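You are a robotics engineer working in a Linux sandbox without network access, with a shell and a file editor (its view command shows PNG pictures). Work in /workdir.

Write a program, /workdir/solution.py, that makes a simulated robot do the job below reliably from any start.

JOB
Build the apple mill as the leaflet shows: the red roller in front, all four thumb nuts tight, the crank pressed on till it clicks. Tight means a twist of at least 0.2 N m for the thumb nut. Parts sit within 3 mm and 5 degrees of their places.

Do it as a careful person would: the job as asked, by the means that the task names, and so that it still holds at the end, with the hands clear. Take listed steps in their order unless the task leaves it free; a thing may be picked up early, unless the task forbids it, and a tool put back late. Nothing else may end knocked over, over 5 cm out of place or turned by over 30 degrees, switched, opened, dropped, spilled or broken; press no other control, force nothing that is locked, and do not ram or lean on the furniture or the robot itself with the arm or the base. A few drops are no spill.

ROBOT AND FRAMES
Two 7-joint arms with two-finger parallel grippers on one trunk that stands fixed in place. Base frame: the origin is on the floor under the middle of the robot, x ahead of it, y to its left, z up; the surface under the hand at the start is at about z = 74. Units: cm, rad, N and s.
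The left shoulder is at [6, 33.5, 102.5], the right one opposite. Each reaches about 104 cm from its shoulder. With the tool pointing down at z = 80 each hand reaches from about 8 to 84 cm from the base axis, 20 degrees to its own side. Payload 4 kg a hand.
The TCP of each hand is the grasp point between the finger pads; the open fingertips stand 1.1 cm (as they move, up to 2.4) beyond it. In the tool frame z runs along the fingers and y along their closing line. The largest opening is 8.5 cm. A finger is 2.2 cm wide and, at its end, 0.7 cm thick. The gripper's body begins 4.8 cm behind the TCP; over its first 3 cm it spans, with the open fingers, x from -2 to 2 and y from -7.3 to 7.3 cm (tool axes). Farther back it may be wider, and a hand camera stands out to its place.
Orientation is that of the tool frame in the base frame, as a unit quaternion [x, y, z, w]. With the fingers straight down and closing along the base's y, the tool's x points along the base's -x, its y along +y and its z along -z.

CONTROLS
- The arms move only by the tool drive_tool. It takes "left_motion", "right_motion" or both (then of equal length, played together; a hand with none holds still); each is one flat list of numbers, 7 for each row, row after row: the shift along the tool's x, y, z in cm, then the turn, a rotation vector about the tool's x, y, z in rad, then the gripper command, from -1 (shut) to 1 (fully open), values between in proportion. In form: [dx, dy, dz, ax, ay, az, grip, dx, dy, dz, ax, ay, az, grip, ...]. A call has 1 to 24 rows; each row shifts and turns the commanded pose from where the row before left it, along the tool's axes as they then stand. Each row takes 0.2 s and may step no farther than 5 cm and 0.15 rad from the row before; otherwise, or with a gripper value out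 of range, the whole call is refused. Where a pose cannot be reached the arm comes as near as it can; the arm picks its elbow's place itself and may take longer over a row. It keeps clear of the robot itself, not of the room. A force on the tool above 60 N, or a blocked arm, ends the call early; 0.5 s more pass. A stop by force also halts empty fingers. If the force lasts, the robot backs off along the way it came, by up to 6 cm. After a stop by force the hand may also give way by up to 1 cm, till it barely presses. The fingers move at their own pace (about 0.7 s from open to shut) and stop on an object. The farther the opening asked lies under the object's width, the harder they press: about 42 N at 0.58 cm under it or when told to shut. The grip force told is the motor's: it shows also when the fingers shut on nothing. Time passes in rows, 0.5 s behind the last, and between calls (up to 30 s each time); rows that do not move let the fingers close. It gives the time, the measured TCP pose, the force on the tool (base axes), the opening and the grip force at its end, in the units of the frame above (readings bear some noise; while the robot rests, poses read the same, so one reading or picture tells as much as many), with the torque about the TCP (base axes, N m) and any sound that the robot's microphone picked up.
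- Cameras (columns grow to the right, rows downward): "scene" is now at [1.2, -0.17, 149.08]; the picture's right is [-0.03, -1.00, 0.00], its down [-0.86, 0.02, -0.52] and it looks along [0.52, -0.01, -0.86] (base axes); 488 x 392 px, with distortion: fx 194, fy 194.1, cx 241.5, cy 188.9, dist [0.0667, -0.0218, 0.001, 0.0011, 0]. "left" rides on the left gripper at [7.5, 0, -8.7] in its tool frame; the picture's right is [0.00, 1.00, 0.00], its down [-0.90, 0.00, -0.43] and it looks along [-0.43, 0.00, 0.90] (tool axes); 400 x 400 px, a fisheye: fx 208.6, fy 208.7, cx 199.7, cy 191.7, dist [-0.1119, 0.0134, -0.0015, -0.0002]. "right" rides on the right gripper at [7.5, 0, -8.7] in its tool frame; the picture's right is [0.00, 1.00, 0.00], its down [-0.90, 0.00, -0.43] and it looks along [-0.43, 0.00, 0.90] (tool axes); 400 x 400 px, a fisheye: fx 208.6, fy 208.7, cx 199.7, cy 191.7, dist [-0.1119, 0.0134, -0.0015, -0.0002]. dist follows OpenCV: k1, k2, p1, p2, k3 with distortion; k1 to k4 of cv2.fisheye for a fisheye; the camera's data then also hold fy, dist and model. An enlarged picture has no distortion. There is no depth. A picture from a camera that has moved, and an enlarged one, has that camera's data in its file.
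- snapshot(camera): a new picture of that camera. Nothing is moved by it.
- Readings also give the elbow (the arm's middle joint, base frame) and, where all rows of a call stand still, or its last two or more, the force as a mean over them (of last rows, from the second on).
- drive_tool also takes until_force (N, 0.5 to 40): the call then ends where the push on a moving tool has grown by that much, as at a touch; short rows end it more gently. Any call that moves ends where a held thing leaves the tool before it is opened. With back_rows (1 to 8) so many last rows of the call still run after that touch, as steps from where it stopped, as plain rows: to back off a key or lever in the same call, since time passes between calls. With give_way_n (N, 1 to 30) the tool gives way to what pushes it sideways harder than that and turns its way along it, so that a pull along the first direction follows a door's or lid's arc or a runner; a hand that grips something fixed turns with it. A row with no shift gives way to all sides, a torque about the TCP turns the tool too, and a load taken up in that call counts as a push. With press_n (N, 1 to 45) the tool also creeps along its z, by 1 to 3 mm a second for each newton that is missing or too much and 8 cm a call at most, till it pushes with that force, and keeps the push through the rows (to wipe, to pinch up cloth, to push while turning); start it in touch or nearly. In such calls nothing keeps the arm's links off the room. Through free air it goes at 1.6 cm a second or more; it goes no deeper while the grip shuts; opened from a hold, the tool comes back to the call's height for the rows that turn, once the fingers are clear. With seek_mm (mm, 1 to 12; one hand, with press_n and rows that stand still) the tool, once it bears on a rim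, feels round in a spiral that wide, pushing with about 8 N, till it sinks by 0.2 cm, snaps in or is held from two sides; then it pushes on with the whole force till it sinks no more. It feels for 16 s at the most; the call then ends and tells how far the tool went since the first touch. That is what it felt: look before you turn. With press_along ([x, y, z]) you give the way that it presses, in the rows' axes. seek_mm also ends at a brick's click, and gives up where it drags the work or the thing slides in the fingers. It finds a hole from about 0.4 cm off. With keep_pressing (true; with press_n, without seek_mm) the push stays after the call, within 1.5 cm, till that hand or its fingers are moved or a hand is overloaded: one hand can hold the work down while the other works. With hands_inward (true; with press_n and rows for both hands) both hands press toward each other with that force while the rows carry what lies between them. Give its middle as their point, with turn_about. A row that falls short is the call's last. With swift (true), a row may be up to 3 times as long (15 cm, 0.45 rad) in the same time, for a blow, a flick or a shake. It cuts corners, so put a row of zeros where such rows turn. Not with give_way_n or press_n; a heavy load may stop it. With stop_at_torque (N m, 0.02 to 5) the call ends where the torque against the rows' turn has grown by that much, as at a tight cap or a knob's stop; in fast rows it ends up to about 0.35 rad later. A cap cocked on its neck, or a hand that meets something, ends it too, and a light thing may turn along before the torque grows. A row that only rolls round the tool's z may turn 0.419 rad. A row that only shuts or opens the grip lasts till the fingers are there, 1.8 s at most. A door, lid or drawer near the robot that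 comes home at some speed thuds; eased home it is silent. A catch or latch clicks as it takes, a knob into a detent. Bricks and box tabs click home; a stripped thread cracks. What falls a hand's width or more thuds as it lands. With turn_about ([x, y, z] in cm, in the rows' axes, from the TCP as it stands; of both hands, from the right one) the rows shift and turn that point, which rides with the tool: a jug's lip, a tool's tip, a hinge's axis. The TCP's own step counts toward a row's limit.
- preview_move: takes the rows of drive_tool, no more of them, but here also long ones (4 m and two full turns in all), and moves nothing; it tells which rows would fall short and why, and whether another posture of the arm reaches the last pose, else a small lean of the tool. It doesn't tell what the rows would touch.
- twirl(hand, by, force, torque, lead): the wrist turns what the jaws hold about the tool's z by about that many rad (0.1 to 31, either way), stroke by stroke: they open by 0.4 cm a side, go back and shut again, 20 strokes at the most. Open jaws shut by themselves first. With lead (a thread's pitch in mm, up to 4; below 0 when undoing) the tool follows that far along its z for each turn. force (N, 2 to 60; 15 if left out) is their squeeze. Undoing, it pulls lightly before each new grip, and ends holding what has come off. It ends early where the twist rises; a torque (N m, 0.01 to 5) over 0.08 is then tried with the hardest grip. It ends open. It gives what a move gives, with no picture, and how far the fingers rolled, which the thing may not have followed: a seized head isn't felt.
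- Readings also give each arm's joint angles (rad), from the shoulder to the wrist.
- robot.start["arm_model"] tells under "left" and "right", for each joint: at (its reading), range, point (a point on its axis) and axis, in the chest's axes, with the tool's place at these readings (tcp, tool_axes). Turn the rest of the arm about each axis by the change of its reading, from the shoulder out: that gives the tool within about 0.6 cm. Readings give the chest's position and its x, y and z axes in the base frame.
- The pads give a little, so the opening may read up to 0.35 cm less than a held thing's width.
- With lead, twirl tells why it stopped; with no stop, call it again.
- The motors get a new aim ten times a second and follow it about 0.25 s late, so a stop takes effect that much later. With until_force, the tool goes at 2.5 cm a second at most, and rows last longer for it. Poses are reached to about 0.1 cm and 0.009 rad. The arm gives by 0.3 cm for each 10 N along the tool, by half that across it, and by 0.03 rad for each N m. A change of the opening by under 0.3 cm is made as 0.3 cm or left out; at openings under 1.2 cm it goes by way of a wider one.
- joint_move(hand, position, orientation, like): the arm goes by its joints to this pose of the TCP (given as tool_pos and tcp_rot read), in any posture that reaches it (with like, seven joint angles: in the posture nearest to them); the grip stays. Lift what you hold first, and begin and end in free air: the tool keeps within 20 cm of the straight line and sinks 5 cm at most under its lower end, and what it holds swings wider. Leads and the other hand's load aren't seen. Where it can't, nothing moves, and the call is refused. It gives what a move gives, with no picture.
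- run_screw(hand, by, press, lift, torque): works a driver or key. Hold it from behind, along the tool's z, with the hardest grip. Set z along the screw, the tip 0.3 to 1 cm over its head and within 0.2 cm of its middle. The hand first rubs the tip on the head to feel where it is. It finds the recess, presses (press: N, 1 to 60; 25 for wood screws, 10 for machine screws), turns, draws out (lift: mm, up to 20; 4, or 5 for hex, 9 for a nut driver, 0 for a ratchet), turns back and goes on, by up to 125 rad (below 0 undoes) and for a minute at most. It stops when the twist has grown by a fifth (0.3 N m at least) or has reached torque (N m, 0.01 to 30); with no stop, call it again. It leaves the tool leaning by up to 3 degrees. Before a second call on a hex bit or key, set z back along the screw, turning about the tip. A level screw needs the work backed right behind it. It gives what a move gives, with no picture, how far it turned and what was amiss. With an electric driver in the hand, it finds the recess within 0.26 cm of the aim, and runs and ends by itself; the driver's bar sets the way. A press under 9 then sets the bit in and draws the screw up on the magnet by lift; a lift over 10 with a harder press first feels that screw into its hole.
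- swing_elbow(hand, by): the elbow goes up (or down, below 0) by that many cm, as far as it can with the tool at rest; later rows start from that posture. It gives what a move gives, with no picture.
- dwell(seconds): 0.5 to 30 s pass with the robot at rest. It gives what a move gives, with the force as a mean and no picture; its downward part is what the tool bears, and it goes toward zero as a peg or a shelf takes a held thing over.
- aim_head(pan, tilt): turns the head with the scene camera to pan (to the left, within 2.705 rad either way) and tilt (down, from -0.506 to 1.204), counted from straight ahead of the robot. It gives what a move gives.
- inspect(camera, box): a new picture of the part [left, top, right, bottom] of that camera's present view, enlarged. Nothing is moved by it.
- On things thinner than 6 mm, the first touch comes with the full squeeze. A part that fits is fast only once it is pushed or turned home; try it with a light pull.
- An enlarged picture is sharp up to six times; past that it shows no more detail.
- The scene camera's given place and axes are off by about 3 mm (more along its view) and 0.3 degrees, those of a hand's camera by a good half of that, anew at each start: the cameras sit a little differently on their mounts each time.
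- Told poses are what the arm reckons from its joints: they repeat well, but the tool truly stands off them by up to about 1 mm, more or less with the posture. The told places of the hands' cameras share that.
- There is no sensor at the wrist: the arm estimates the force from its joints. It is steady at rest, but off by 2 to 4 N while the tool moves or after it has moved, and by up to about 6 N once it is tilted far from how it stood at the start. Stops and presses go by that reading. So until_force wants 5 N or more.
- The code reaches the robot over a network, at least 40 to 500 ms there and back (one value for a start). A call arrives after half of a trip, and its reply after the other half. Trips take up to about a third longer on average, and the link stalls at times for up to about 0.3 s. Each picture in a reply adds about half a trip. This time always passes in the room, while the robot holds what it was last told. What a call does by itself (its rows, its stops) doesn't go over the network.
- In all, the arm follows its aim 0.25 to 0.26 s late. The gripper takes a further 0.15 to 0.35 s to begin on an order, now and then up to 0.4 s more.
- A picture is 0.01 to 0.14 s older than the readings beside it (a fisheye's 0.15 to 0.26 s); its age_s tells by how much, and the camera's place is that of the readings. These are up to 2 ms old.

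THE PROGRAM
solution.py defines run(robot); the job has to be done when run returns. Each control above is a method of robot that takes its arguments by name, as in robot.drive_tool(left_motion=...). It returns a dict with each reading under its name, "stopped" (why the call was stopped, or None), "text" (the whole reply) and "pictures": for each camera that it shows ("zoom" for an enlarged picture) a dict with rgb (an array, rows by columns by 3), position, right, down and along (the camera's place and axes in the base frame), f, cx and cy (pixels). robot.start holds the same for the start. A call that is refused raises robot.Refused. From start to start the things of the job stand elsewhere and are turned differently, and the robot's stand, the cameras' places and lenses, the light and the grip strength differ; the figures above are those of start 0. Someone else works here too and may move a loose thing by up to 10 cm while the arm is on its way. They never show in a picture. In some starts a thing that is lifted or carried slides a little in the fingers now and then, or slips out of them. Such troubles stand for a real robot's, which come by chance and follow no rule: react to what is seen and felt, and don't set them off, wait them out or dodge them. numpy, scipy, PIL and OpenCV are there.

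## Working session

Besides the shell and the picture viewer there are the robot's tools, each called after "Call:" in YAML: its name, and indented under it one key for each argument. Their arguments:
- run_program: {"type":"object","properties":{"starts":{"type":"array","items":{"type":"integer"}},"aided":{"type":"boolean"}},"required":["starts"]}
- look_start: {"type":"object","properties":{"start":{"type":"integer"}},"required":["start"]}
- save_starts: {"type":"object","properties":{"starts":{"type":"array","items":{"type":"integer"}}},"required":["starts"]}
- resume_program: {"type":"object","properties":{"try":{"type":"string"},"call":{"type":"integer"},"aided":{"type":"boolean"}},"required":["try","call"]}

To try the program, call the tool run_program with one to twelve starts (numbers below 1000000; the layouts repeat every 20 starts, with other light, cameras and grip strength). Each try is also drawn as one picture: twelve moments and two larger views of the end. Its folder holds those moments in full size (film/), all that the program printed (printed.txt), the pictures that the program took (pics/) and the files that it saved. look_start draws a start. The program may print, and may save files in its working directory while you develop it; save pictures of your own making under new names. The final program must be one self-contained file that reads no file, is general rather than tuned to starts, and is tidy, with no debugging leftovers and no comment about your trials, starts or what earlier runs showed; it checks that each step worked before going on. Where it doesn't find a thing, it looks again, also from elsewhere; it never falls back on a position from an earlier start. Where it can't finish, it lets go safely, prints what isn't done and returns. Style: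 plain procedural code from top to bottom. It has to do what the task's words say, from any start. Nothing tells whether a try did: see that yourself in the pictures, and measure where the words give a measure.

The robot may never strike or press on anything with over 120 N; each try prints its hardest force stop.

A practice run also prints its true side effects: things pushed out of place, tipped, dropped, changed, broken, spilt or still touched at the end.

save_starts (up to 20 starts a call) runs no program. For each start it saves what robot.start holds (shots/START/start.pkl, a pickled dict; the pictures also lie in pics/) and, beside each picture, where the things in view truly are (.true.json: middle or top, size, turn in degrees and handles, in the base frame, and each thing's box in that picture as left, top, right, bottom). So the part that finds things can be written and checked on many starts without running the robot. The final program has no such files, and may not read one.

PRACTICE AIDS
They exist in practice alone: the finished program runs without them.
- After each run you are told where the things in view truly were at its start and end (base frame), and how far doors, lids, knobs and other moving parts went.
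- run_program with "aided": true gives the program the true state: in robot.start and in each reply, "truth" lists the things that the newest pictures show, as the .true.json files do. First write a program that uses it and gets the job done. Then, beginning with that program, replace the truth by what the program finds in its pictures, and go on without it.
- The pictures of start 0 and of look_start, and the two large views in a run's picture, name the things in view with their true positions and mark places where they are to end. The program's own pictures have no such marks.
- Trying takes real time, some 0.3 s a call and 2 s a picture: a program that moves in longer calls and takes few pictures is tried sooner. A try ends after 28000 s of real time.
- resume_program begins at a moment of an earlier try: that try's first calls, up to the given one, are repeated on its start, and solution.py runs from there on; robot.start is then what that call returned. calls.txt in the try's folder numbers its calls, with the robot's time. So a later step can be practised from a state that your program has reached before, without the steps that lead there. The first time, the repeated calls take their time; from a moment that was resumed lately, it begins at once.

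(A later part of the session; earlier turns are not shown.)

```bash
cd /workdir; cat src/60_look*
```

```text
# ---------------------------------------------------------------- looking

WANTED = {"hopper": 1, "pan": 1, "red roller": 1, "white roller": 1, "crank": 1, "bar": 2, "block": 4, "nut": 4}


def mill(hand=None):
    """The frame's pose, as this hand reckons it."""
    known = state[hand]["mill"] if hand else None
    return state["mill"] if known is None else known


def box_round(view, points):
    """A box of the picture's shape that takes in the points as far as the picture goes."""
    pixels = project(view, points)
    size = np.array(view["rgb"].shape[1::-1], float)
    low, high = np.clip(pixels.min(axis=0), 0, size), np.clip(pixels.max(axis=0), 0, size)
    half = size / 2 * np.clip(((high - low) / size).max(), 1 / 6, 0.66)
    middle = np.clip((low + high) / 2, half, size - half)
    return [int(v) for v in np.r_[middle - half, middle + half]]


def cube(middle, half):
    return middle + np.asarray(half) * (np.indices((2, 2, 2)).reshape(3, -1).T * 2 - 1)


def round_about(kind, T, margin):
    """Points that enclose a part with a margin to its sides."""
    return (carry(T, SHAPES[kind]["corners"])[:, None] + cube(0, (margin, margin, 0))).reshape(-1, 3)


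def hand_view(hand, points):
    """An enlarged picture of these points from the hand's camera, with the tool's pose at that time."""
    arm = state[hand]
    play(hand, [arm["aim"]])
    box = box_round(dict(arm["lens"], T=tool(hand) @ arm["mount"]), points)
    view = view_of(command("inspect", camera=hand, box=box)["pictures"]["zoom"])
    view["tool"] = view["T"] @ inv(arm["mount"])
    view["T"] = view["T"] @ arm["correction"]
    view["blockers"] = [(gripper_shape(round(max(opening(hand), 0.0), 1))["sight"], view["tool"])]
    return view


def looking_at(hand, point, distance, yaw, lean=0.0):
    """The tool pose that puts a point in the middle of the hand camera's picture."""
    T = pose(yaw=yaw, pitch=-lean) @ DOWN
    return shifted(T, point - carry(T @ state[hand]["mount"], distance * UP))


def scene_view(points):
    box = box_round(state["scene"], points)
    view = view_of(command("inspect", camera="scene", box=box)["pictures"]["zoom"])
    view["T"] = shifted(view["T"], state["scene shift"])
    return view


def best_of(found):
    return max(found, key=lambda item: item[0], default=(0.0, None))


def find_frame():
    """The frame's pose from the head camera."""
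    shape = SHAPES["frame"]
    for pan, tilt in ((0.0, 1.0), (0.25, 0.85), (-0.25, 0.85)):
        command("aim_head", pan=pan, tilt=tilt)
        wide = state["scene"] = view_of(command("snapshot", camera="scene")["pictures"]["scene"])
        state["scene shift"] = np.zeros(3)
        middle = np.array([50.0, 0.0, state["table"]])
        wide["table"] = table_colour(wide, middle)
        for rough in silhouette_peaks(shape, pose(), wide, colour_mask(wide, "green"), middle, (25, 35), 0.1)[:3]:
            view = scene_view(cube(rough[:3, 3] + 6 * UP, (16, 16, 7)))
            T, _ = align(shape, rough, view, np.arange(0, 360, 4) - yaw_of(rough), 36)
            T = onto_level(T, view, state["table"])
            T, edges, _ = fit(shape, T, [view], (2, 2, 0.3, 1e-3, 1e-3, 0.1))
            if edges > 0.55:
                return T
    raise Mishap("the frame is not in sight")


def find_leaflet():
    """The leaflet stands behind the work; it is only wanted as something to keep clear of."""
    shape, wide = SHAPES["leaflet"], state["scene"]
    known = covered(wide, obstacles())
    mask = colour_mask(wide, "grey")
    found = []
    for x in np.arange(8, 32, 3.0):
        for y in np.arange(-40, 41, 3.0):
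            T = mill() @ pose((x, y, 0))
            foot = [project(wide, carry(T, rectangle(*span, 0))) for span in ((0, 9, -21, 21), (-3, 9, -26, 26))]
            inside, whole = [paint(np.zeros_like(mask), [p]) * (1 - known) for p in foot]
            found.append(((mask * inside).sum() / (inside.sum() + 1) - (mask * (whole - inside)).sum() / (whole.sum() - inside.sum() + 1), T))
    rough = best_of(found)[1]
    view = scene_view(carry(rough, cube((9, 0, 12), (14, 27, 14))))
    found = []
    for back in np.arange(-4, 9, 1.5):
        T, _ = align(shape, rough @ pose((back, 0, 0)), view, np.arange(-16, 17, 2), 30, obstacles())
        T, edges, _ = fit(shape, onto_level(T, view, rough[2, 3]), [view], (2, 2, 0.1, 1e-3, 1e-3, 0.1), obstacles())
        found.append((edges, T))
    return best_of(found)[1]


def calibrate(hand):
    """Looks at the frame from several sides to learn how the camera sits and where this arm reckons the frame."""
    arm, shape, sights = state[hand], SHAPES["frame"], []
    others = [(s, T) for s, T in obstacles() if s is not shape]
    for yaw, distance, lean in ((20, 40, 0), (90, 25, -10), (180, 34, -15), (270, 25, -10), (200, 22, -20)):
        try:
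            travel(hand, looking_at(hand, carry(mill(), (0, 0, 9)), distance, SIDE[hand] * yaw, lean))
        except Mishap:
            continue
        view = hand_view(hand, round_about("frame", mill(), 1.0))
        rough = [align(shape, shifted(mill(), rise * UP), view, (-1, 0, 1), 21, others) for rise in np.arange(-1.5, 1.6, 0.5)]
        T, edges, _ = fit(shape, max(rough, key=lambda found: found[1])[0], [view], (1, 1, 1, 0.03, 0.03, 0.03), others)
        note("cal", hand, round(edges, 2), six(T))
        if edges > 0.5:
            arm.setdefault("table", table_colour(view, mill()[:3, 3]))
            sights.append((view["T"], inv(view["T"]) @ T @ pose(9 * UP)))

    def errors(x):
        frame = level @ small_move(x[6:]) @ pose(9 * UP)
        misfit = [as_move(inv(frame) @ camera @ small_move(x[:6]) @ seen) / np.repeat([0.03, 0.003], 3) for camera, seen in sights]
        return np.concatenate(misfit + [x / np.array([0.2] * 3 + [0.003] * 3 + [2, 2, 0.12, 5e-4, 5e-4, 0.05])])

    if len(sights) < 2:
        raise Mishap("the " + hand + " hand's camera did not show the frame")
    level = pose(np.r_[mill()[:2, 3], TABLE], yaw_of(mill()))
    x = least_squares(errors, np.zeros(12)).x
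    arm["correction"], arm["mill"] = small_move(x[:6]), level @ small_move(x[6:])
    note("correction", hand, six(arm["correction"]), six(arm["mill"]))
    adopt_frame(arm["mill"])


def adopt_frame(T):
    """Takes a better pose of the frame, and shifts all that was seen together with it."""
    if not state["built"]:
        by = T[:3, 3] - state["mill"][:3, 3]
        state["scene shift"] = state["scene shift"] + by
        for thing in state["fixed"] + state["loose"]:
            thing["T"] = T if thing["kind"] == "frame" else shifted(thing["T"], by)
    state["mill"], state["table"] = T, T[2, 3]


def middle_of(thing):
    corners = SHAPES[thing["kind"]]["corners"]
    return carry(thing["T"], (corners.min(axis=0) + corners.max(axis=0)) / 2)


def missing(kind):
    return WANTED[kind] - sum(thing["kind"] == kind for thing in state["built"] + state["loose"])


def is_new(thing, instead_of=None):
    """Whether a find lies on the table and is none of the parts that are known already."""
    x, y, _ = carry(inv(mill()), thing["T"][:3, 3])
    known = [other for other in state["loose"] if other is not instead_of]
    return -26 < x < 38 and abs(y) < 60 and all(norm(middle_of(thing) - middle_of(other)) > 2 for other in known)


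def note_parts(views):
    """Adds the parts that these pictures show and that are not yet known; upright ones are the likelier."""
    for kind in WANTED:
        if missing(kind) > 0:
            found = [item for view in views for item in detect(kind, view, view["middle"], view["half"], obstacles())]
            for score, T in sorted(found, key=lambda item: -item[0] - 0.15 * (kind != "crank" and item[1][2, 2] > 0.9)):
                if score > 0.4 and missing(kind) > 0 and is_new(dict(kind=kind, T=T)):
                    state["loose"].append(dict(kind=kind, T=T))
                    note("found", kind, round(score, 2), six(T))


def find_rack(views):
    """The rack, by the red roller that lies in it, and the rollers in their slots."""
    red = best_of([item for view in views
                   for item in detect("red roller", view, view["middle"], view["half"], obstacles(), [pose(3.1 * UP)])])
    if red[0] < 0.4:
        return
    view = scene_view(cube(red[1][:3, 3], (13, 13, 3)))
    found = []
    for slot in (-3.9, 3.9):
        T = pose(red[1][:3, 3] - 3.1 * UP, yaw_of(red[1])) @ pose((-slot, 0, 0))
        rollers = [(SHAPES["red roller"], red[1]), (SHAPES["white roller"], T @ pose((-slot, 0, 3.1)))]
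        T, edges, _ = fit(SHAPES["rack"], T, [view], (0.5, 0.5, 0.01, 1e-3, 1e-3, 0.05), obstacles() + rollers)
        found.append((edges, (T, slot)))
    T, slot = best_of(found)[1]
    state["fixed"].append(dict(kind="rack", T=T))
    state["loose"] += [dict(kind="red roller", T=red[1], perched=True),
                       dict(kind="white roller", T=T @ pose((-slot, 0, 3.1)), perched=True)]


def survey():
    """With both arms aside, looks over the whole table with the head camera."""
    for hand in SIDE:
        park(hand)
    views = []
    for x in (-11, 19):
        for y in (-40, 0, 40):
            middle = carry(mill(), (x, y, 0))
            view = scene_view(cube(middle + 3 * UP, (19, 25, 3)))
            views.append(dict(view, middle=middle, half=(20, 26), table=table_colour(view, mill()[:3, 3])))
    if not any(thing["kind"] == "rack" for thing in state["fixed"]):
        find_rack(views)
    note_parts(views)


def view_of_spot(spot, half, yaws, leans):
    """A picture of a spot from the handiest of these ways, with the hand that gets there best; none if neither does."""
    options = []
    for hand, yaw, lean in product(SIDE, yaws, leans):
        T = looking_at(hand, spot, 38, yaw, lean)
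        cost = 3 * strain(hand, T) + 0.2 * apart(T, tool(hand))[1] + 0.5 * (hand != state["busy"]) + abs(lean - leans[0]) / 20
        if strain(hand, T) < 1 and hand_clearance(T, OPEN, obstacles(), 2.0) >= 2.0:
            options.append((-cost, (hand, T)))
    if not options:
        return []
    hand, T = best_of(options)[1]
    take_over(hand)
    state[hand]["gap"] = OPEN
    travel(hand, T)
    view = hand_view(hand, cube(spot, (half, half, 0)))
    show(view, obstacles(), "over")
    return [dict(view, middle=spot, half=(half, half), table=state[hand]["table"])]


def view_from_above(spot, half):
    return view_of_spot(spot, half, range(0, 360, 45), [-20])


def views_round(spot, half):
    """Pictures of a spot from above and from four sides."""
    return view_from_above(spot, half) + [view for yaw in (90, 180, 270, 0)
                                          for view in view_of_spot(spot, half, [yaw, yaw - 20, yaw + 20], [10, -5])]


def search(kind, near):
    """Looks for a kind of part until none is missing: near a point, with the head, then all over with the hands."""
    near = np.r_[near[:2], state["table"]]
    spots = [carry(mill(), (x, y, 0)) for x in (-12, 16) for y in (-48, -24, 0, 24, 48)]
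    note_parts(view_from_above(near, 18))
    if missing(kind) > 0:
        survey()
    for spot in sorted(spots, key=lambda spot: norm(spot - near)):
        if missing(kind) > 0:
            note_parts(view_from_above(spot, 18))
```

```bash
cd /workdir; cat src/70_grip*
```

```text
# ---------------------------------------------------------------- picking up

X, Y = np.eye(3)[:2]
PINCHES = {"pan": [((-9.3, 0, 3.3), Y, 2.2)], "hopper": [((0, 0, 8.2), X, 1.6)],
           "block": [((0, 0, 1.3), Y, 1.6), ((0, 0, 1.3), X, 2.4), ((0, 0, 1.3), UP, 2.6)],
           "white roller": [((0, 0, -0.4), X, 4.5)], "red roller": [((0, 0, -0.4), X, 4.5)],
           "bar": [((x, 0, 0.5), way, width) for x in (0, 2.5, -2.5, 5.5, -5.5) for way, width in ((Y, 2.2), (UP, 1.0))],
           "nut": [((0, 0, 1.05), pose(yaw=yaw)[:3, 0], 2.65) for yaw in range(0, 180, 30)] + [((0, 0, 0.84), UP, 1.7)],
           "crank": [((0, -1.3, 0), UP, 2.6), ((0, -2.0, 0), X, 2.6), ((0, -1.2, 0), Y, 2.4),
                     ((6.9, -3.5, 0), X, 1.9), ((6.9, -3.5, 0), UP, 1.9), ((3.6, -0.4, 0), Y, 0.8)]}


def grip(tip, yaw, pitch, width, cost=0.0, roll=0.0):
    """A way to hold a part: the tool's pose in the part's axes, with the fingertips at tip."""
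    T = pose(tip, roll=roll) @ pose(yaw=yaw, pitch=pitch) @ DOWN @ pose(-fingertip(width) * UP)
    return dict(T=T, width=width, cost=cost)


def grips_for(kind):
    """The ways to hold a part that serve to put it in."""
    leans = (0, 15, -15)
    if kind == "pan":
        return [grip((-9.3, 0, 2.6), yaw, sense * lean, 2.2, lean / 100)
                for yaw, sense in ((0, -1), (180, 1)) for lean in (5, 10, 15, 25)]
    if kind == "block":
        return [grip((0, 0, 1.55 + abs(lean) / 60), yaw, lean, width, abs(lean) / 30 + (width > 2))
                for yaw, width in ((0, 1.6), (180, 1.6), (90, 2.4), (270, 2.4)) for lean in leans]
    if kind == "bar":
        return [grip((0, 0, 1.12 + abs(lean) / 55), yaw, lean, 0.8, abs(lean) / 15) for yaw in (90, 270) for lean in leans]
    if kind == "nut":
        return [grip((0, 0, 0.55), yaw, 0, 2.65) for yaw in range(0, 360, 30)]
    if kind == "hopper":
        return [grip((0, 0, 7.6), yaw, lean, 1.6, abs(lean) / 30) for yaw in (90, 270) for lean in leans]
    if kind == "crank":
        return [grip((0.5, -1.0, 0), yaw, sense * lean, 2.6, abs(lean - 40) / 30, 90)
                for yaw, sense in ((0, -1), (180, 1)) for lean in (30, 40, 50)]
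    return [grip((0, 0, -1.0), yaw, lean, 4.5, abs(lean) / 30) for yaw in (90, 270) for lean in leans]


def rough_grips(thing):
    """Ways to take a part however it lies, with the fingers closing level; they only serve to lay it better."""
    T, grips = thing["T"], []
    pinches = [(carry(T, point), T[:3, :3] @ closing, width, 0.0) for point, closing, width in PINCHES[thing["kind"]]]
    if thing["kind"] == "block":
        lines = [pose(yaw=yaw)[:3, 0] for yaw in range(0, 180, 15)]
        pinches += [(middle_of(thing), line, np.ptp(carry(T, SHAPES["block"]["corners"]) @ line), 2.0) for line in lines]
    for point, line, width, cost in pinches:
        heading = np.degrees(np.arctan2(line[1], line[0]))
        for yaw in (heading - 90, heading + 90) if abs(line[2]) < 0.25 else ():
            for lean in (0, 15, -15, 30, -30, 40, -40, 50, -50) if cost == 0 else (0, 15, -15):
                tip = point + 0.6 * pose(yaw=yaw, pitch=lean)[:3, :3] @ -UP
                tip[2] = max(tip[2], state["table"] + 0.25 + 1.1 * abs(np.sin(np.radians(lean))))
                way = grip(tip, yaw, lean, width, cost + abs(lean) / 60)
                grips.append(dict(way, T=inv(T) @ way["T"]))
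    return grips


def backed_off(T, by):
    return T @ pose(-by * UP)


def possible_plans(thing, lying, grips, goals):
    """Each hand, grip, opening and goal that would take a part from the pose lying, within reach and with room.

    A goal is a cost and a pose in the frame's axes."""
    around = obstacles(thing)
    for way in grips:
        pick = lying @ way["T"]
        reach = {hand: max(strain(hand, backed_off(pick, by)) for by in (0, 8)) for hand in SIDE}
        puts = [(cost, goal, mill() @ goal @ way["T"]) for cost, goal in goals]
        puts = [(cost, goal, put) for cost, goal, put in puts if put[2, 2] < -0.45]
        if min(reach.values()) >= 1 or pick[2, 2] > -0.45 or not puts:
            continue
        rooms = [(min(hand_clearance(backed_off(pick, by), gap, around, 1.0) for gap in (way["width"], wide) for by in (0, 3, 7))
                  + 0.1 * (wide - way["width"]), wide) for wide in way["width"] + np.array([2.4, 1.6, 1.0])]
        room, wide = max(rooms)
        for goal_cost, goal, put in puts if room > 0.4 else []:
            room_there = min(hand_clearance(put, gap, around, 0.6) for gap in (way["width"], way["width"] + 0.9))
            for hand in SIDE:
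                effort = max(reach[hand], strain(hand, put), strain(hand, backed_off(put, 6)))
                if effort < 1 and room_there > 0.05:
                    cost = way["cost"] + goal_cost + 4 * effort ** 2 - 2 * room - 2 * room_there
                    cost += 0.13 * apart(pick, put)[1] + 0.5 * (hand != state["busy"]) - 0.01 * SIDE[hand] * (pick + put)[1, 3]
                    cost += 3 * sum(by == hand and np.less(apart(T, pick), (1.5, 0.2)).all() for by, T in state["failed"])
                    yield dict(way, hand=hand, wide=wide, goal=goal, cost=cost)


def best_plan(thing, grips, goals):
    return min(possible_plans(thing, thing["T"], grips, goals), key=lambda plan: plan["cost"], default=None)


def twins(kind, T):
    """The poses that look the same as this one."""
    period = SHAPES[kind]["period"] or 90
    return [T @ pose(yaw=turn) for turn in range(0, 360, period)]


def nearest_twin(kind, T, like):
    if SHAPES[kind]["period"] == 0:
        return T @ pose(yaw=yaw_of(inv(T) @ like))
    return min(twins(kind, T), key=lambda twin: apart(twin, like)[1])


def free_spots(thing):
    """A few places on the table, in the frame's axes, with room for a part and a hand; best where both hands reach."""
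    taken = np.vstack([carry(inv(mill()) @ T, shape["skin"]) for shape, T in obstacles(thing)])
    near, radius, spots = carry(inv(mill()), thing["T"][:3, 3]), min(SHAPES[thing["kind"]]["radius"], 8.0), []
    for x in np.arange(-20 + radius, 24, 2.0):
        for y in np.arange(-54 + radius, 55 - radius, 2.0):
            room = (norm(taken[:, :2] - (x, y), axis=1) - np.minimum(taken[:, 2], 9.0)).min() - radius
            efforts = [strain(hand, mill() @ pose((x, y, 3)) @ DOWN @ pose(yaw=90 * SIDE[hand])) for hand in SIDE]
            worth = min(room, 4.0) - 0.04 * norm(near[:2] - (x, y)) - 5 * min(efforts) - 2 * min(max(efforts), 1)
            spots += [(worth, np.array([x, y, 0]))] if room > 1 else []
    chosen = []
    for _, spot in sorted(spots, key=lambda item: -item[0]):
        if len(chosen) < 4 and all(norm(spot - other) > 9 for other in chosen):
            chosen.append(spot)
    return chosen


def resting_goals(thing, spot):
    """The ways to lay a part on a spot clear of all else, the handier ones at less cost."""
    shape, around = SHAPES[thing["kind"]], obstacles(thing)
    goals = [(3.0 * rank, twin) for rank, rest in enumerate(shape["rests"][:3])
             for yaw in range(0, 360, 45) for twin in twins(thing["kind"], pose(spot + 0.15 * UP, yaw) @ rest)[:2]]
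    return [(cost, T) for cost, T in goals if all(gap_between(shape, mill() @ T, other, at, 1.0) >= 1.0 for other, at in around)]


def plan_for(thing, goals):
    """A plan to take a part to its place; or else to lay it so that this can be done; or else just to turn it."""
    grips = grips_for(thing["kind"])
    plan = best_plan(thing, grips, goals)
    if plan:
        return dict(plan, aside=False)
    wishes = (lambda T: any(possible_plans(thing, T, grips, goals)), lambda T: apart(T, thing["T"])[1] > 1.2)
    for wish, spot in product(wishes, free_spots(thing)):
        plan = best_plan(thing, rough_grips(thing), [(cost, T) for cost, T in resting_goals(thing, spot) if wish(mill() @ T)])
        if plan:
            return dict(plan, aside=True)
    return None


def forget(thing):
    state["loose"] = [other for other in state["loose"] if other is not thing]


def look_again(hand, thing):
    """Measures a part anew from close by; tells whether it is there."""
    kind, others = thing["kind"], obstacles(thing)
    shape, was = SHAPES[kind], thing["T"]
    view = hand_view(hand, round_about(kind, was, 2.2))
    view["table"] = state[hand]["table"]
    ground = np.r_[was[:2, 3], mill(hand)[2, 3]]
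    if thing.get("perched"):
        found = []
        for turn in (0, 180) if kind == "red roller" else (0,):
            T, _ = align(shape, was @ pose(yaw=turn), view, (-1, 0, 1), 12, others)
            T, score, _ = fit(shape, onto_level(T, view, was[2, 3]), [view], (0.3, 0.3, 0.03, 0.003, 0.003, 0.02), others)
            found.append((score - 0.1, T))
    else:
        found = detect(kind, view, ground, (2.0, 2.0), others, guesses=[shifted(was, (ground[2] - state["table"]) * UP)])
    score, T = best_of([(score, T) for score, T in found if is_new(dict(kind=kind, T=T), thing)])
    note("look", kind, np.array([f[0] for f in found[:4]]), None if T is None else six(nearest_twin(kind, T, was) @ inv(was) @ pose(was[:3, 3])) - np.r_[was[:3, 3], 0, 0, 0])
    show(view, [(shape, was if T is None else T)], "look " + kind)
    if score > 0.35:
        thing["T"] = nearest_twin(kind, T, was)
    return score > 0.35


def pick_up(thing, goals):
    """Goes to a part, looks, grips and lifts it."""
    kind = thing["kind"]
    for _ in range(3):
        plan = plan_for(thing, goals)
        if plan is None:
            state["lost"] = thing
            raise Mishap("there is no way to grip the " + kind)
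        hand, was = plan["hand"], thing["T"]
        arm, state["attempt"] = state[hand], (hand, was @ plan["T"])
        note("plan", kind, hand, "aside" if plan["aside"] else "", six(plan["T"]), plan["wide"], round(plan["cost"], 1))
        take_over(hand)
        above = backed_off(was @ plan["T"], 8)
        arm["gap"] = OPEN if hand_clearance(above, OPEN, obstacles()) > 1.4 else plan["wide"]
        travel(hand, above)
        if not look_again(hand, thing):
            state["lost"] = thing
            raise Mishap("the " + kind + " is not where it was")
        distance, angle = apart(was, thing["T"])
        if distance < 0.8 and angle < 0.15:
            break
    else:
        raise Mishap("the looks at the " + kind + " do not agree")
    pick = thing["T"] @ plan["T"]
    arm["gap"] = plan["wide"]
    settle(hand, backed_off(pick, 7.0), 0.12)
    if go(hand, pick, 0.5, until_force=8.0)["stopped"] or apart(pick, tool(hand))[0] > 0.4:
        raise Mishap("the fingers did not get down to the " + kind)
    set_fingers(hand, 0.0)
    note("gripped", opening(hand), plan["width"], six(inv(pick) @ tool(hand)))
    if abs(opening(hand) - plan["width"]) > (0.4 * plan["width"] if plan["aside"] else 0.3):
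        set_fingers(hand, plan["wide"])
        raise Mishap("the fingers did not close on the " + kind + " as meant")
    taken = inv(tool(hand)) @ thing["T"]
    taken[1, 3] = inv(plan["T"])[1, 3]
    lay = shifted(inv(mill(hand)) @ thing["T"], 0.15 * UP)
    arm["held"] = dict(plan, kind=kind, T=taken, taken=taken, lay=lay, perched=thing.get("perched"), failures=0)
    forget(thing)
    go(hand, shifted(pick, 4.0 * UP), 1.0)
    if not plan["aside"] and fit_held(arm["held"], hand_view(hand, round_about(kind, tool(hand) @ taken, 1.0)))[1] < 0.3:
        go(hand, pick, 0.3, until_force=6.0)
        release(hand, plan["width"])
        state["lost"] = thing
        raise Mishap("the " + kind + " does not lie in the fingers as meant")


def release(hand, width):
    state[hand]["held"] = None
    set_fingers(hand, width + 0.9)
    go(hand, backed_off(state[hand]["aim"], 7), 1.5)


def set_aside(hand, goal):
    """Lays the held part on the table at a pose in the frame's axes."""
    held = state[hand]["held"]
    put = mill(hand) @ goal @ inv(held["T"])
    travel(hand, shifted(put, 2.0 * UP))
    go(hand, shifted(put, -0.8 * UP), 0.25, until_force=6.0)
    release(hand, held["width"])
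    perched = held["perched"] and goal is held["lay"]
    state["loose"].append(dict(kind=held["kind"], T=shifted(mill() @ goal, -0.15 * UP), perched=perched))
```

```bash
cd /workdir; cat src/80_place* src/90_job*
```

```text
# ---------------------------------------------------------------- putting in

HOVER = {"block": 1.8, "white roller": 1.8, "red roller": 1.8, "bar": 2.5, "nut": 1.6, "hopper": 1.8}


def fit_held(held, view):
    """The held part's pose in a picture, where it was taken or else where it has slid to; and how well it fits."""
    shape, at = SHAPES[held["kind"]], view["tool"]
    reaches = (14, 8, 5, 3, 2, 2)
    slack = (0.15, 0.02, 0.03, 0.001, 0.002, 0.001) if held["kind"] == "pan" else (0.15, 0.05, 0.03, 0.01, 0.03, 0.02)
    part, edges, _ = fit(shape, at @ held["T"], [view], slack, obstacles(), reaches, at, at @ held["taken"])
    starts = [shifted(at @ held["T"], -sunk * UP) for sunk in (0, 0.4, 0.8)]
    slid, more, _ = max((fit(shape, T, [view], (0.5, 0.05, 0.5, 0.02, 0.2, 0.05), obstacles(), reaches, at) for T in starts),
                        key=lambda found: found[1])
    note("   wide", round(edges, 2), round(more, 2), six(inv(at) @ slid @ inv(held["taken"])))
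    if more > edges + (0.06 if held["failures"] or edges < 0.45 else 0.16):
        held["taken"] = inv(at) @ slid
        return slid, more
    return part, edges


def see_frame(hand, view, kind, part):
    """Renews the frame's pose from the picture that shows a part, so that the two can be compared exactly."""
    frame = SHAPES["frame"]
    others = [(shape, at) for shape, at in obstacles() if shape is not frame] + [(SHAPES[kind], part)]
    state[hand]["seen"] = fit(frame, mill(hand), [view], (0.08, 0.08, 0.03, 0.001, 0.001, 0.002), others, axes=pose(part[:3, 3]))[0]
    note("   frame", carry(state[hand]["seen"] @ inv(mill(hand)), part[:3, 3]) - part[:3, 3])


def see_held(hand, place):
    """One picture of the held part and the frame renews the poses of both."""
    held, goal = state[hand]["held"], mill(hand) @ place
    view = hand_view(hand, np.vstack([round_about(held["kind"], tool(hand) @ held["T"], 0.5), cube(goal[:3, 3], (4.5, 4.5, 1))]))
    part, edges = fit_held(held, view)
    held["T"] = inv(view["tool"]) @ part
    see_frame(hand, view, held["kind"], part)
    note("held", round(edges, 2), six(held["T"] @ inv(held["taken"])), true_of(held["kind"], part))
    show(view, [(SHAPES[held["kind"]], part), (SHAPES["frame"], state[hand]["seen"])], "held " + held["kind"])
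    if edges < 0.35:
        raise Mishap("the " + held["kind"] + " does not lie in the fingers as it was taken")


def tool_for(hand, place):
    """The tool's pose that has the held part at this pose in the frame's axes."""
    return state[hand]["seen"] @ place @ inv(state[hand]["held"]["T"])


def part_at(hand):
    """The held part's pose in the frame's axes."""
    return inv(state[hand]["seen"]) @ tool(hand) @ state[hand]["held"]["T"]


def line_up(hand, place):
    """Brings the held part to a pose in free air, by pictures."""
    state[hand]["seen"] = mill(hand)
    travel(hand, tool_for(hand, place))
    for _ in range(3):
        see_held(hand, place)
        distance, angle = apart(part_at(hand), place)
        note("off", six(inv(place) @ part_at(hand)))
        settle(hand, tool_for(hand, place))
        if distance < 0.2 and angle < 0.025:
            break


def short_of(hand, place, way):
    return (place - part_at(hand))[:3, 3] @ way


def press(hand, way, newtons, rows=2, **options):
    """Pushes along a direction of the frame's axes; gives the reply's text."""
    along = [float(v) for v in tool(hand)[:3, :3].T @ mill(hand)[:3, :3] @ way]
    return play(hand, [state[hand]["aim"]] * rows, press_n=newtons, press_along=along, **options)["text"]


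def feel_in(hand, place, way, enough):
    """Moves the held part along a direction to within enough of its place, feeling for the way in if it meets a rim."""
    go(hand, tool_for(hand, shifted(place, 0.5 * way)), 0.2, until_force=7.0)
    note("down", six(inv(place) @ part_at(hand)), force(hand))
    if short_of(hand, place, way) > enough:
        caught = "held from two sides" in press(hand, way, 10.0, seek_mm=3.0)
        note("seek", six(inv(place) @ part_at(hand)), force(hand))
        if short_of(hand, place, way) > enough + 0.3 * caught:
            raise Mishap("the " + state[hand]["held"]["kind"] + " did not go in")


def look_at_place(hand, kind, place, starts, slack):
    """Fits a part that was let go, if need be also from farther back; gives its pose in the frame's axes."""
    shape, here = SHAPES[kind], state[hand]["aim"]
    for back in (0, 8):
        if back:
            go(hand, backed_off(here, back))
        view = hand_view(hand, round_about(kind, mill(hand) @ place, 3.0))
        if back:
            go(hand, here, 2.0)
        found = [fit(shape, mill(hand) @ T, [view], slack, obstacles(), (14, 8, 5, 3, 2, 2)) for T in starts]
        part, edges, _ = found[int(np.argmax([edges + 0.08 * (i == 0) for i, (_, edges, _) in enumerate(found)]))]
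        see_frame(hand, view, kind, part)
        note("placed", kind, np.array([f[1] for f in found]), (inv(state[hand]["seen"]) @ part - place)[:3, 3], six(inv(state[hand]["seen"] @ place) @ part)[3:], true_of(kind, part))
        show(view, [(shape, part)] + obstacles(), "placed " + kind)
        if edges > 0.42:
            return inv(state[hand]["seen"]) @ part
    state["lost"] = dict(kind=kind, T=mill() @ place)
    raise Mishap("the " + kind + " is not to be seen in its place")


def let_go_and_check(hand, kind, place):
    """Looks whether a part has dropped into its seat; the pan and the rollers have play sideways, so that counts too."""
    release(hand, state[hand]["held"]["width"])
    if hand_clearance(state[hand]["aim"], OPEN, obstacles() + [(SHAPES[kind], mill() @ place)]) > 1.0:
        set_fingers(hand, OPEN)
    seen = look_at_place(hand, kind, place, [shifted(place, rise * UP) for rise in (0, 0.5, 1.0, 1.5)], (0.1, 0.1, 0.2, 0.03, 0.03, 0.03))
    sideways = 0.2 if kind in ("pan", "white roller", "red roller") else 0.45
    if np.any(np.abs(seen - place)[:3, 3] > (0.4, sideways, 0.42)) or apart(place, seen)[1] > 0.06:
        state["loose"].append(dict(kind=kind, T=mill() @ seen, perched=True))
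        raise Mishap("the " + kind + " does not sit in its place")


def slide_in_pan(hand, place):
    """Lowers the pan between the walls and slides it back to its stop."""
    line_up(hand, shifted(place, (-1.5, 0, 11.5)))
    go(hand, tool_for(hand, shifted(place, (-1.5, 0, 0.35))), 1.0, until_force=8.0)
    if short_of(hand, place, -UP) > 1.0:
        raise Mishap("the pan met something between the walls")
    go(hand, tool_for(hand, shifted(place, (1.2, 0, max(short_of(hand, place, -UP) - 0.1, 0.25)))), 0.3, until_force=8.0)
    note("slid", six(inv(place) @ part_at(hand)), force(hand))
    if short_of(hand, place, X) > 0.5:
        raise Mishap("the pan did not reach its stop")
    go(hand, shifted(state[hand]["aim"], -1.2 * UP), 0.15, until_force=6.0)
    let_go_and_check(hand, "pan", place)


def lower_in(hand, kind, place):
    line_up(hand, shifted(place, HOVER[kind] * UP))
    feel_in(hand, place, -UP, 0.25)
    let_go_and_check(hand, kind, place)


def start_thread(hand):
    """Turns the nut by half a turn under a light push; a light pull then tells whether the thread has caught."""
    aim = state[hand]["aim"]
    play(hand, leg(aim, aim @ pose(yaw=179), turn_step=0.2), press_n=8.0)
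    height = tool(hand)[2, 3]
    press(hand, UP, 10.0)
    note("pulled", round(tool(hand)[2, 3] - height, 2), joints(hand))
    if tool(hand)[2, 3] > height + 0.25:
        raise Mishap("the nut's thread did not catch")
    press(hand, -UP, 2.0)


def turn_nut(hand, by, torque):
    """Twirls the nut between the fingers; gives the reply's text."""
    reply = command("twirl", hand=hand, by=by, force=20.0, torque=torque, lead=float(np.sign(by)))
    state[hand].update(aim=tool(hand), gap=opening(hand), held=None)
    return reply["text"]


def unscrew(hand, held):
    """Takes a nut that will not go down off its stud again, to be laid down and taken anew."""
    for _ in range(4):
        if "still held" in turn_nut(hand, -31.0, 1.0):
            state[hand].update(gap=0.0, held=dict(held, failures=2))
            raise Mishap("the nut did not come tight")
    raise Impasse("a nut is stuck on its stud")


def screw_on(hand, place):
    """Sets the nut on its stud and turns it till it sits on the bar and is tight."""
    arm, held, rise, jams = state[hand], state[hand]["held"], 0.6, 0
    place = min(twins("nut", place), key=lambda T: abs(posture(hand, mill() @ T @ inv(held["T"]))[1][6] + 1.6 * SIDE[hand]))
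    line_up(hand, shifted(place, HOVER["nut"] * UP))
    feel_in(hand, place, -UP, 0.8)
    start_thread(hand)
    for _ in range(9):
        stopped = "rose to the torque" in turn_nut(hand, 31.0, 0.35)
        starts = [shifted(place, guess * UP) for guess in (max(rise - 0.2, 0), 0, 0.5)]
        rise = look_at_place(hand, "nut", place, starts, (0.06, 0.06, 0.4, 0.02, 0.02, 0.001))[2, 3] - place[2, 3]
        over = carry(arm["seen"], place[:3, 3] + (rise + 0.6 + fingertip(2.65)) * UP)
        settle(hand, pose(over, yaw_of(tool(hand) @ DOWN)) @ DOWN, 0.1)
        if stopped and rise < 0.38 and "rose to the torque" in turn_nut(hand, 1.5, 0.5):
            return go(hand, backed_off(arm["aim"], 7), 1.5)
        jams += stopped
        if jams > 2:
            break
    unscrew(hand, held)


def press_till_click(hand, pushes):
    """Pushes along the shaft harder and harder, till it clicks or the hand slides or gives way; then eases off."""
    start = tool(hand)
    for newtons in pushes:
        if not state["clicked"] and np.less(apart(start, tool(hand)), (0.8, 0.05)).all():
            press(hand, Y, newtons, 5)
            note("press", newtons, six(inv(mill(hand)) @ tool(hand)), force(hand))
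    press(hand, Y, 2.0)


def push_crank_home(hand, place):
    """Pushes on the end of the crank's hub with shut fingers, which cannot slide past it."""
    touch = mill(hand) @ pose(place[:3, 3], pitch=90) @ grip((0.78, -3.2, 0), 0, -45, 0.0, roll=90)["T"]
    before = shifted(touch, -2.0 * mill()[:3, 1])
    state[hand]["gap"] = 0.0
    travel(hand, backed_off(before, 6))
    for _ in range(3):
        settle(hand, before, 0.15)
        if not go(hand, shifted(touch, 1.0 * mill()[:3, 1]), 0.3, until_force=8.0)["stopped"]:
            state["lost"] = dict(kind="crank", T=mill() @ place)
            raise Mishap("the crank is no longer on its shaft")
        press_till_click(hand, (24.0, 32.0, 39.0, 45.0, 45.0))
        go(hand, before, 1.0)
        if state["clicked"]:
            return
    raise Impasse("the crank did not click")


def press_on_crank(hand, place):
    """Slides the crank onto the shaft and presses till it clicks."""
    line_up(hand, shifted(place, -2.2 * Y))
    state["clicked"] = False
    feel_in(hand, place, Y, 0.35)
    state[hand]["held"] = None
    press_till_click(hand, (16.0, 24.0, 29.0, 33.0))
    release(hand, 3.3)
    if not state["clicked"]:
        push_crank_home(hand, place)


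def hang_crank(hand, at):
    """Takes the crank by its handle, so that it hangs straight down, and draws its roller back to the middle."""
    place, arm = pose(at, pitch=90), state[hand]
    handle = mill(hand) @ place @ grip((7.4, -3.0, 0), 0, -45, 1.9, roll=90)["T"]
    arm["gap"] = 7.0
    travel(hand, backed_off(handle, 9))
    for attempt in range(6):
        command("dwell", seconds=3.0)
        starts = [place @ pose(pitch=swing) for swing in (0, 4, -4, 8, -8, 12, -12, 18, -18)]
        seen = look_at_place(hand, "crank", place, starts, (0.04, 0.4, 0.04, 0.01, 0.1, 0.01))
        off = seen[1, 3] - at[1]
        if abs(off) < 0.09 + 0.02 * attempt and apart(place, seen)[1] < 0.04 + 0.07 * attempt:
            return
        go(hand, shifted(handle, off * Y), 0.5, until_force=8.0)
        set_fingers(hand, 1.5)
        go(hand, handle, 0.1, until_force=10.0)
        set_fingers(hand, 7.0)
        go(hand, backed_off(handle, 9), 1.5)
    raise Impasse("the crank would not stay in the middle of its play")


def put_in(hand, at):
    held = state[hand]["held"]
    kind, place = held["kind"], held["goal"]
    if kind == "pan":
        slide_in_pan(hand, place)
    elif kind == "nut":
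        screw_on(hand, place)
    elif kind == "crank":
        press_on_crank(hand, place)
        hang_crank(hand, at)
        place = pose(at, pitch=90)
    else:
        lower_in(hand, kind, place)
    state["built"].append(dict(kind=kind, T=mill(hand) @ place))
# ---------------------------------------------------------------- the job

STEPS = ([("pan", (0.1, 0, 0.8))]
         + [("block", (x, y, 9.7)) for x in (2.6, -2.6) for y in (6.4, -6.4)]
         + [("white roller", (2.6, 0, 11.6)), ("red roller", (-2.6, 0, 11.6))]
         + [("bar", (0, y, 12.3)) for y in (6.4, -6.4)]
         + [("nut", (x, y, 13.3)) for x, y in ((6.2, 6.4), (-6.2, -6.4), (-6.2, 6.4), (6.2, -6.4))]
         + [("hopper", (0, 0, 13.3)), ("crank", (-2.6, -9.17, 11.6))])


def goals_for(kind, at):
    """The poses in the frame's axes that will do for a part, each with a cost."""
    if kind == "red roller":
        return [(abs(abs(pitch) - 45) / 30, pose(at, pitch=pitch)) for pitch in (-60, -45, -30, 30, 45, 60)]
    if kind == "crank":
        return [(abs(swing) / 10, pose(at, pitch=90 + swing)) for swing in range(-30, 31, 15)]
    return [(0.0, twin) for twin in twins(kind, pose(at))]


def prepare():
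    """Finds the frame and the parts, and learns how the hands' cameras sit."""
    for hand in SIDE:
        park(hand)
    state["mill"] = find_frame()
    state["fixed"].append(dict(kind="frame", T=state["mill"]))
    state["fixed"].append(dict(kind="leaflet", T=find_leaflet()))
    survey()
    for hand in ("right", "left"):
        take_over(hand)
        calibrate(hand)
    for kind in WANTED:
        if missing(kind) > 0:
            search(kind, carry(mill(), (15, 0, 0)))
    note("frame", six(mill("left")), six(mill("right")), {k: missing(k) for k in WANTED if missing(k)})


def back_out():
    """After a mishap, takes the hand a little way out of the work."""
    hand = state["busy"]
    arm = state[hand]
    if arm["held"]:
        arm["held"]["failures"] += 1
        way = -mill()[:3, 1] if arm["held"]["kind"] == "crank" and not arm["held"]["aside"] else UP
        if go(hand, shifted(arm["aim"], 2.5 * way), 0.5, until_force=25.0)["stopped"]:
            release(hand, arm["held"]["width"])
    elif hand_clearance(arm["aim"], arm["gap"], obstacles(), 4.0) < 4.0:
        go(hand, backed_off(arm["aim"], 6), 1.5)


def fetch(kind, goals):
    """Picks up the handiest part of a kind, after looking for any that has gone missing."""
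    lost, state["lost"] = state["lost"], None
    if lost:
        forget(lost)
        search(lost["kind"], middle_of(lost))
    if not any(thing["kind"] == kind for thing in state["loose"]):
        search(kind, mill()[:3, 3])
    things = [thing for thing in state["loose"] if thing["kind"] == kind]
    if not things:
        raise Impasse("no " + kind + " is in sight")
    things = [thing for thing in things if thing.get("perched")] or things
    plans = [best_plan(thing, grips_for(kind), goals) for thing in things] if len(things) > 1 else [None]
    pick_up(things[int(np.argmin([plan["cost"] if plan else np.inf for plan in plans]))], goals)


def install(kind, at):
    """Gets one part into its place, trying again after a mishap."""
    trouble, troubled, state["failed"] = "the " + kind + " could not be gripped well", False, []
    for _ in range(16):
        try:
            if troubled:
                troubled = False
                back_out()
            if not state[state["busy"]]["held"]:
                fetch(kind, goals_for(kind, at))
            hand = state["busy"]
            held = state[hand]["held"]
            if held["failures"] > 2:
                set_aside(hand, held["lay"])
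            elif held["aside"]:
                set_aside(hand, held["goal"])
            else:
                return put_in(hand, at)
        except (Mishap, state["robot"].Refused) as mishap:
            note("MISHAP", mishap)
            trouble, troubled = mishap, True
            state["failed"] += [state["attempt"]] if state["attempt"] else []
    raise Impasse(trouble)


def clear_hands():
    """Lays down whatever is still held and parks both arms."""
    for hand in sorted(SIDE, key=lambda hand: hand != state["busy"]):
        try:
            if state[hand]["held"]:
                back_out()
                set_aside(hand, state[hand]["held"]["lay"])
            park(hand)
        except (Mishap, state["robot"].Refused) as mishap:
            print("The", hand, "hand is not parked:", mishap)


def run(robot):
    begin(robot)
    try:
        prepare()
        for kind, at in STEPS:
            install(kind, at)
        print("The apple mill is built.")
    except (Mishap, Impasse, robot.Refused) as trouble:
        print("Stopped:", trouble)
        print("Not done:", ", ".join(kind for kind, _ in STEPS[len(state["built"]):]))
    clear_hands()
```

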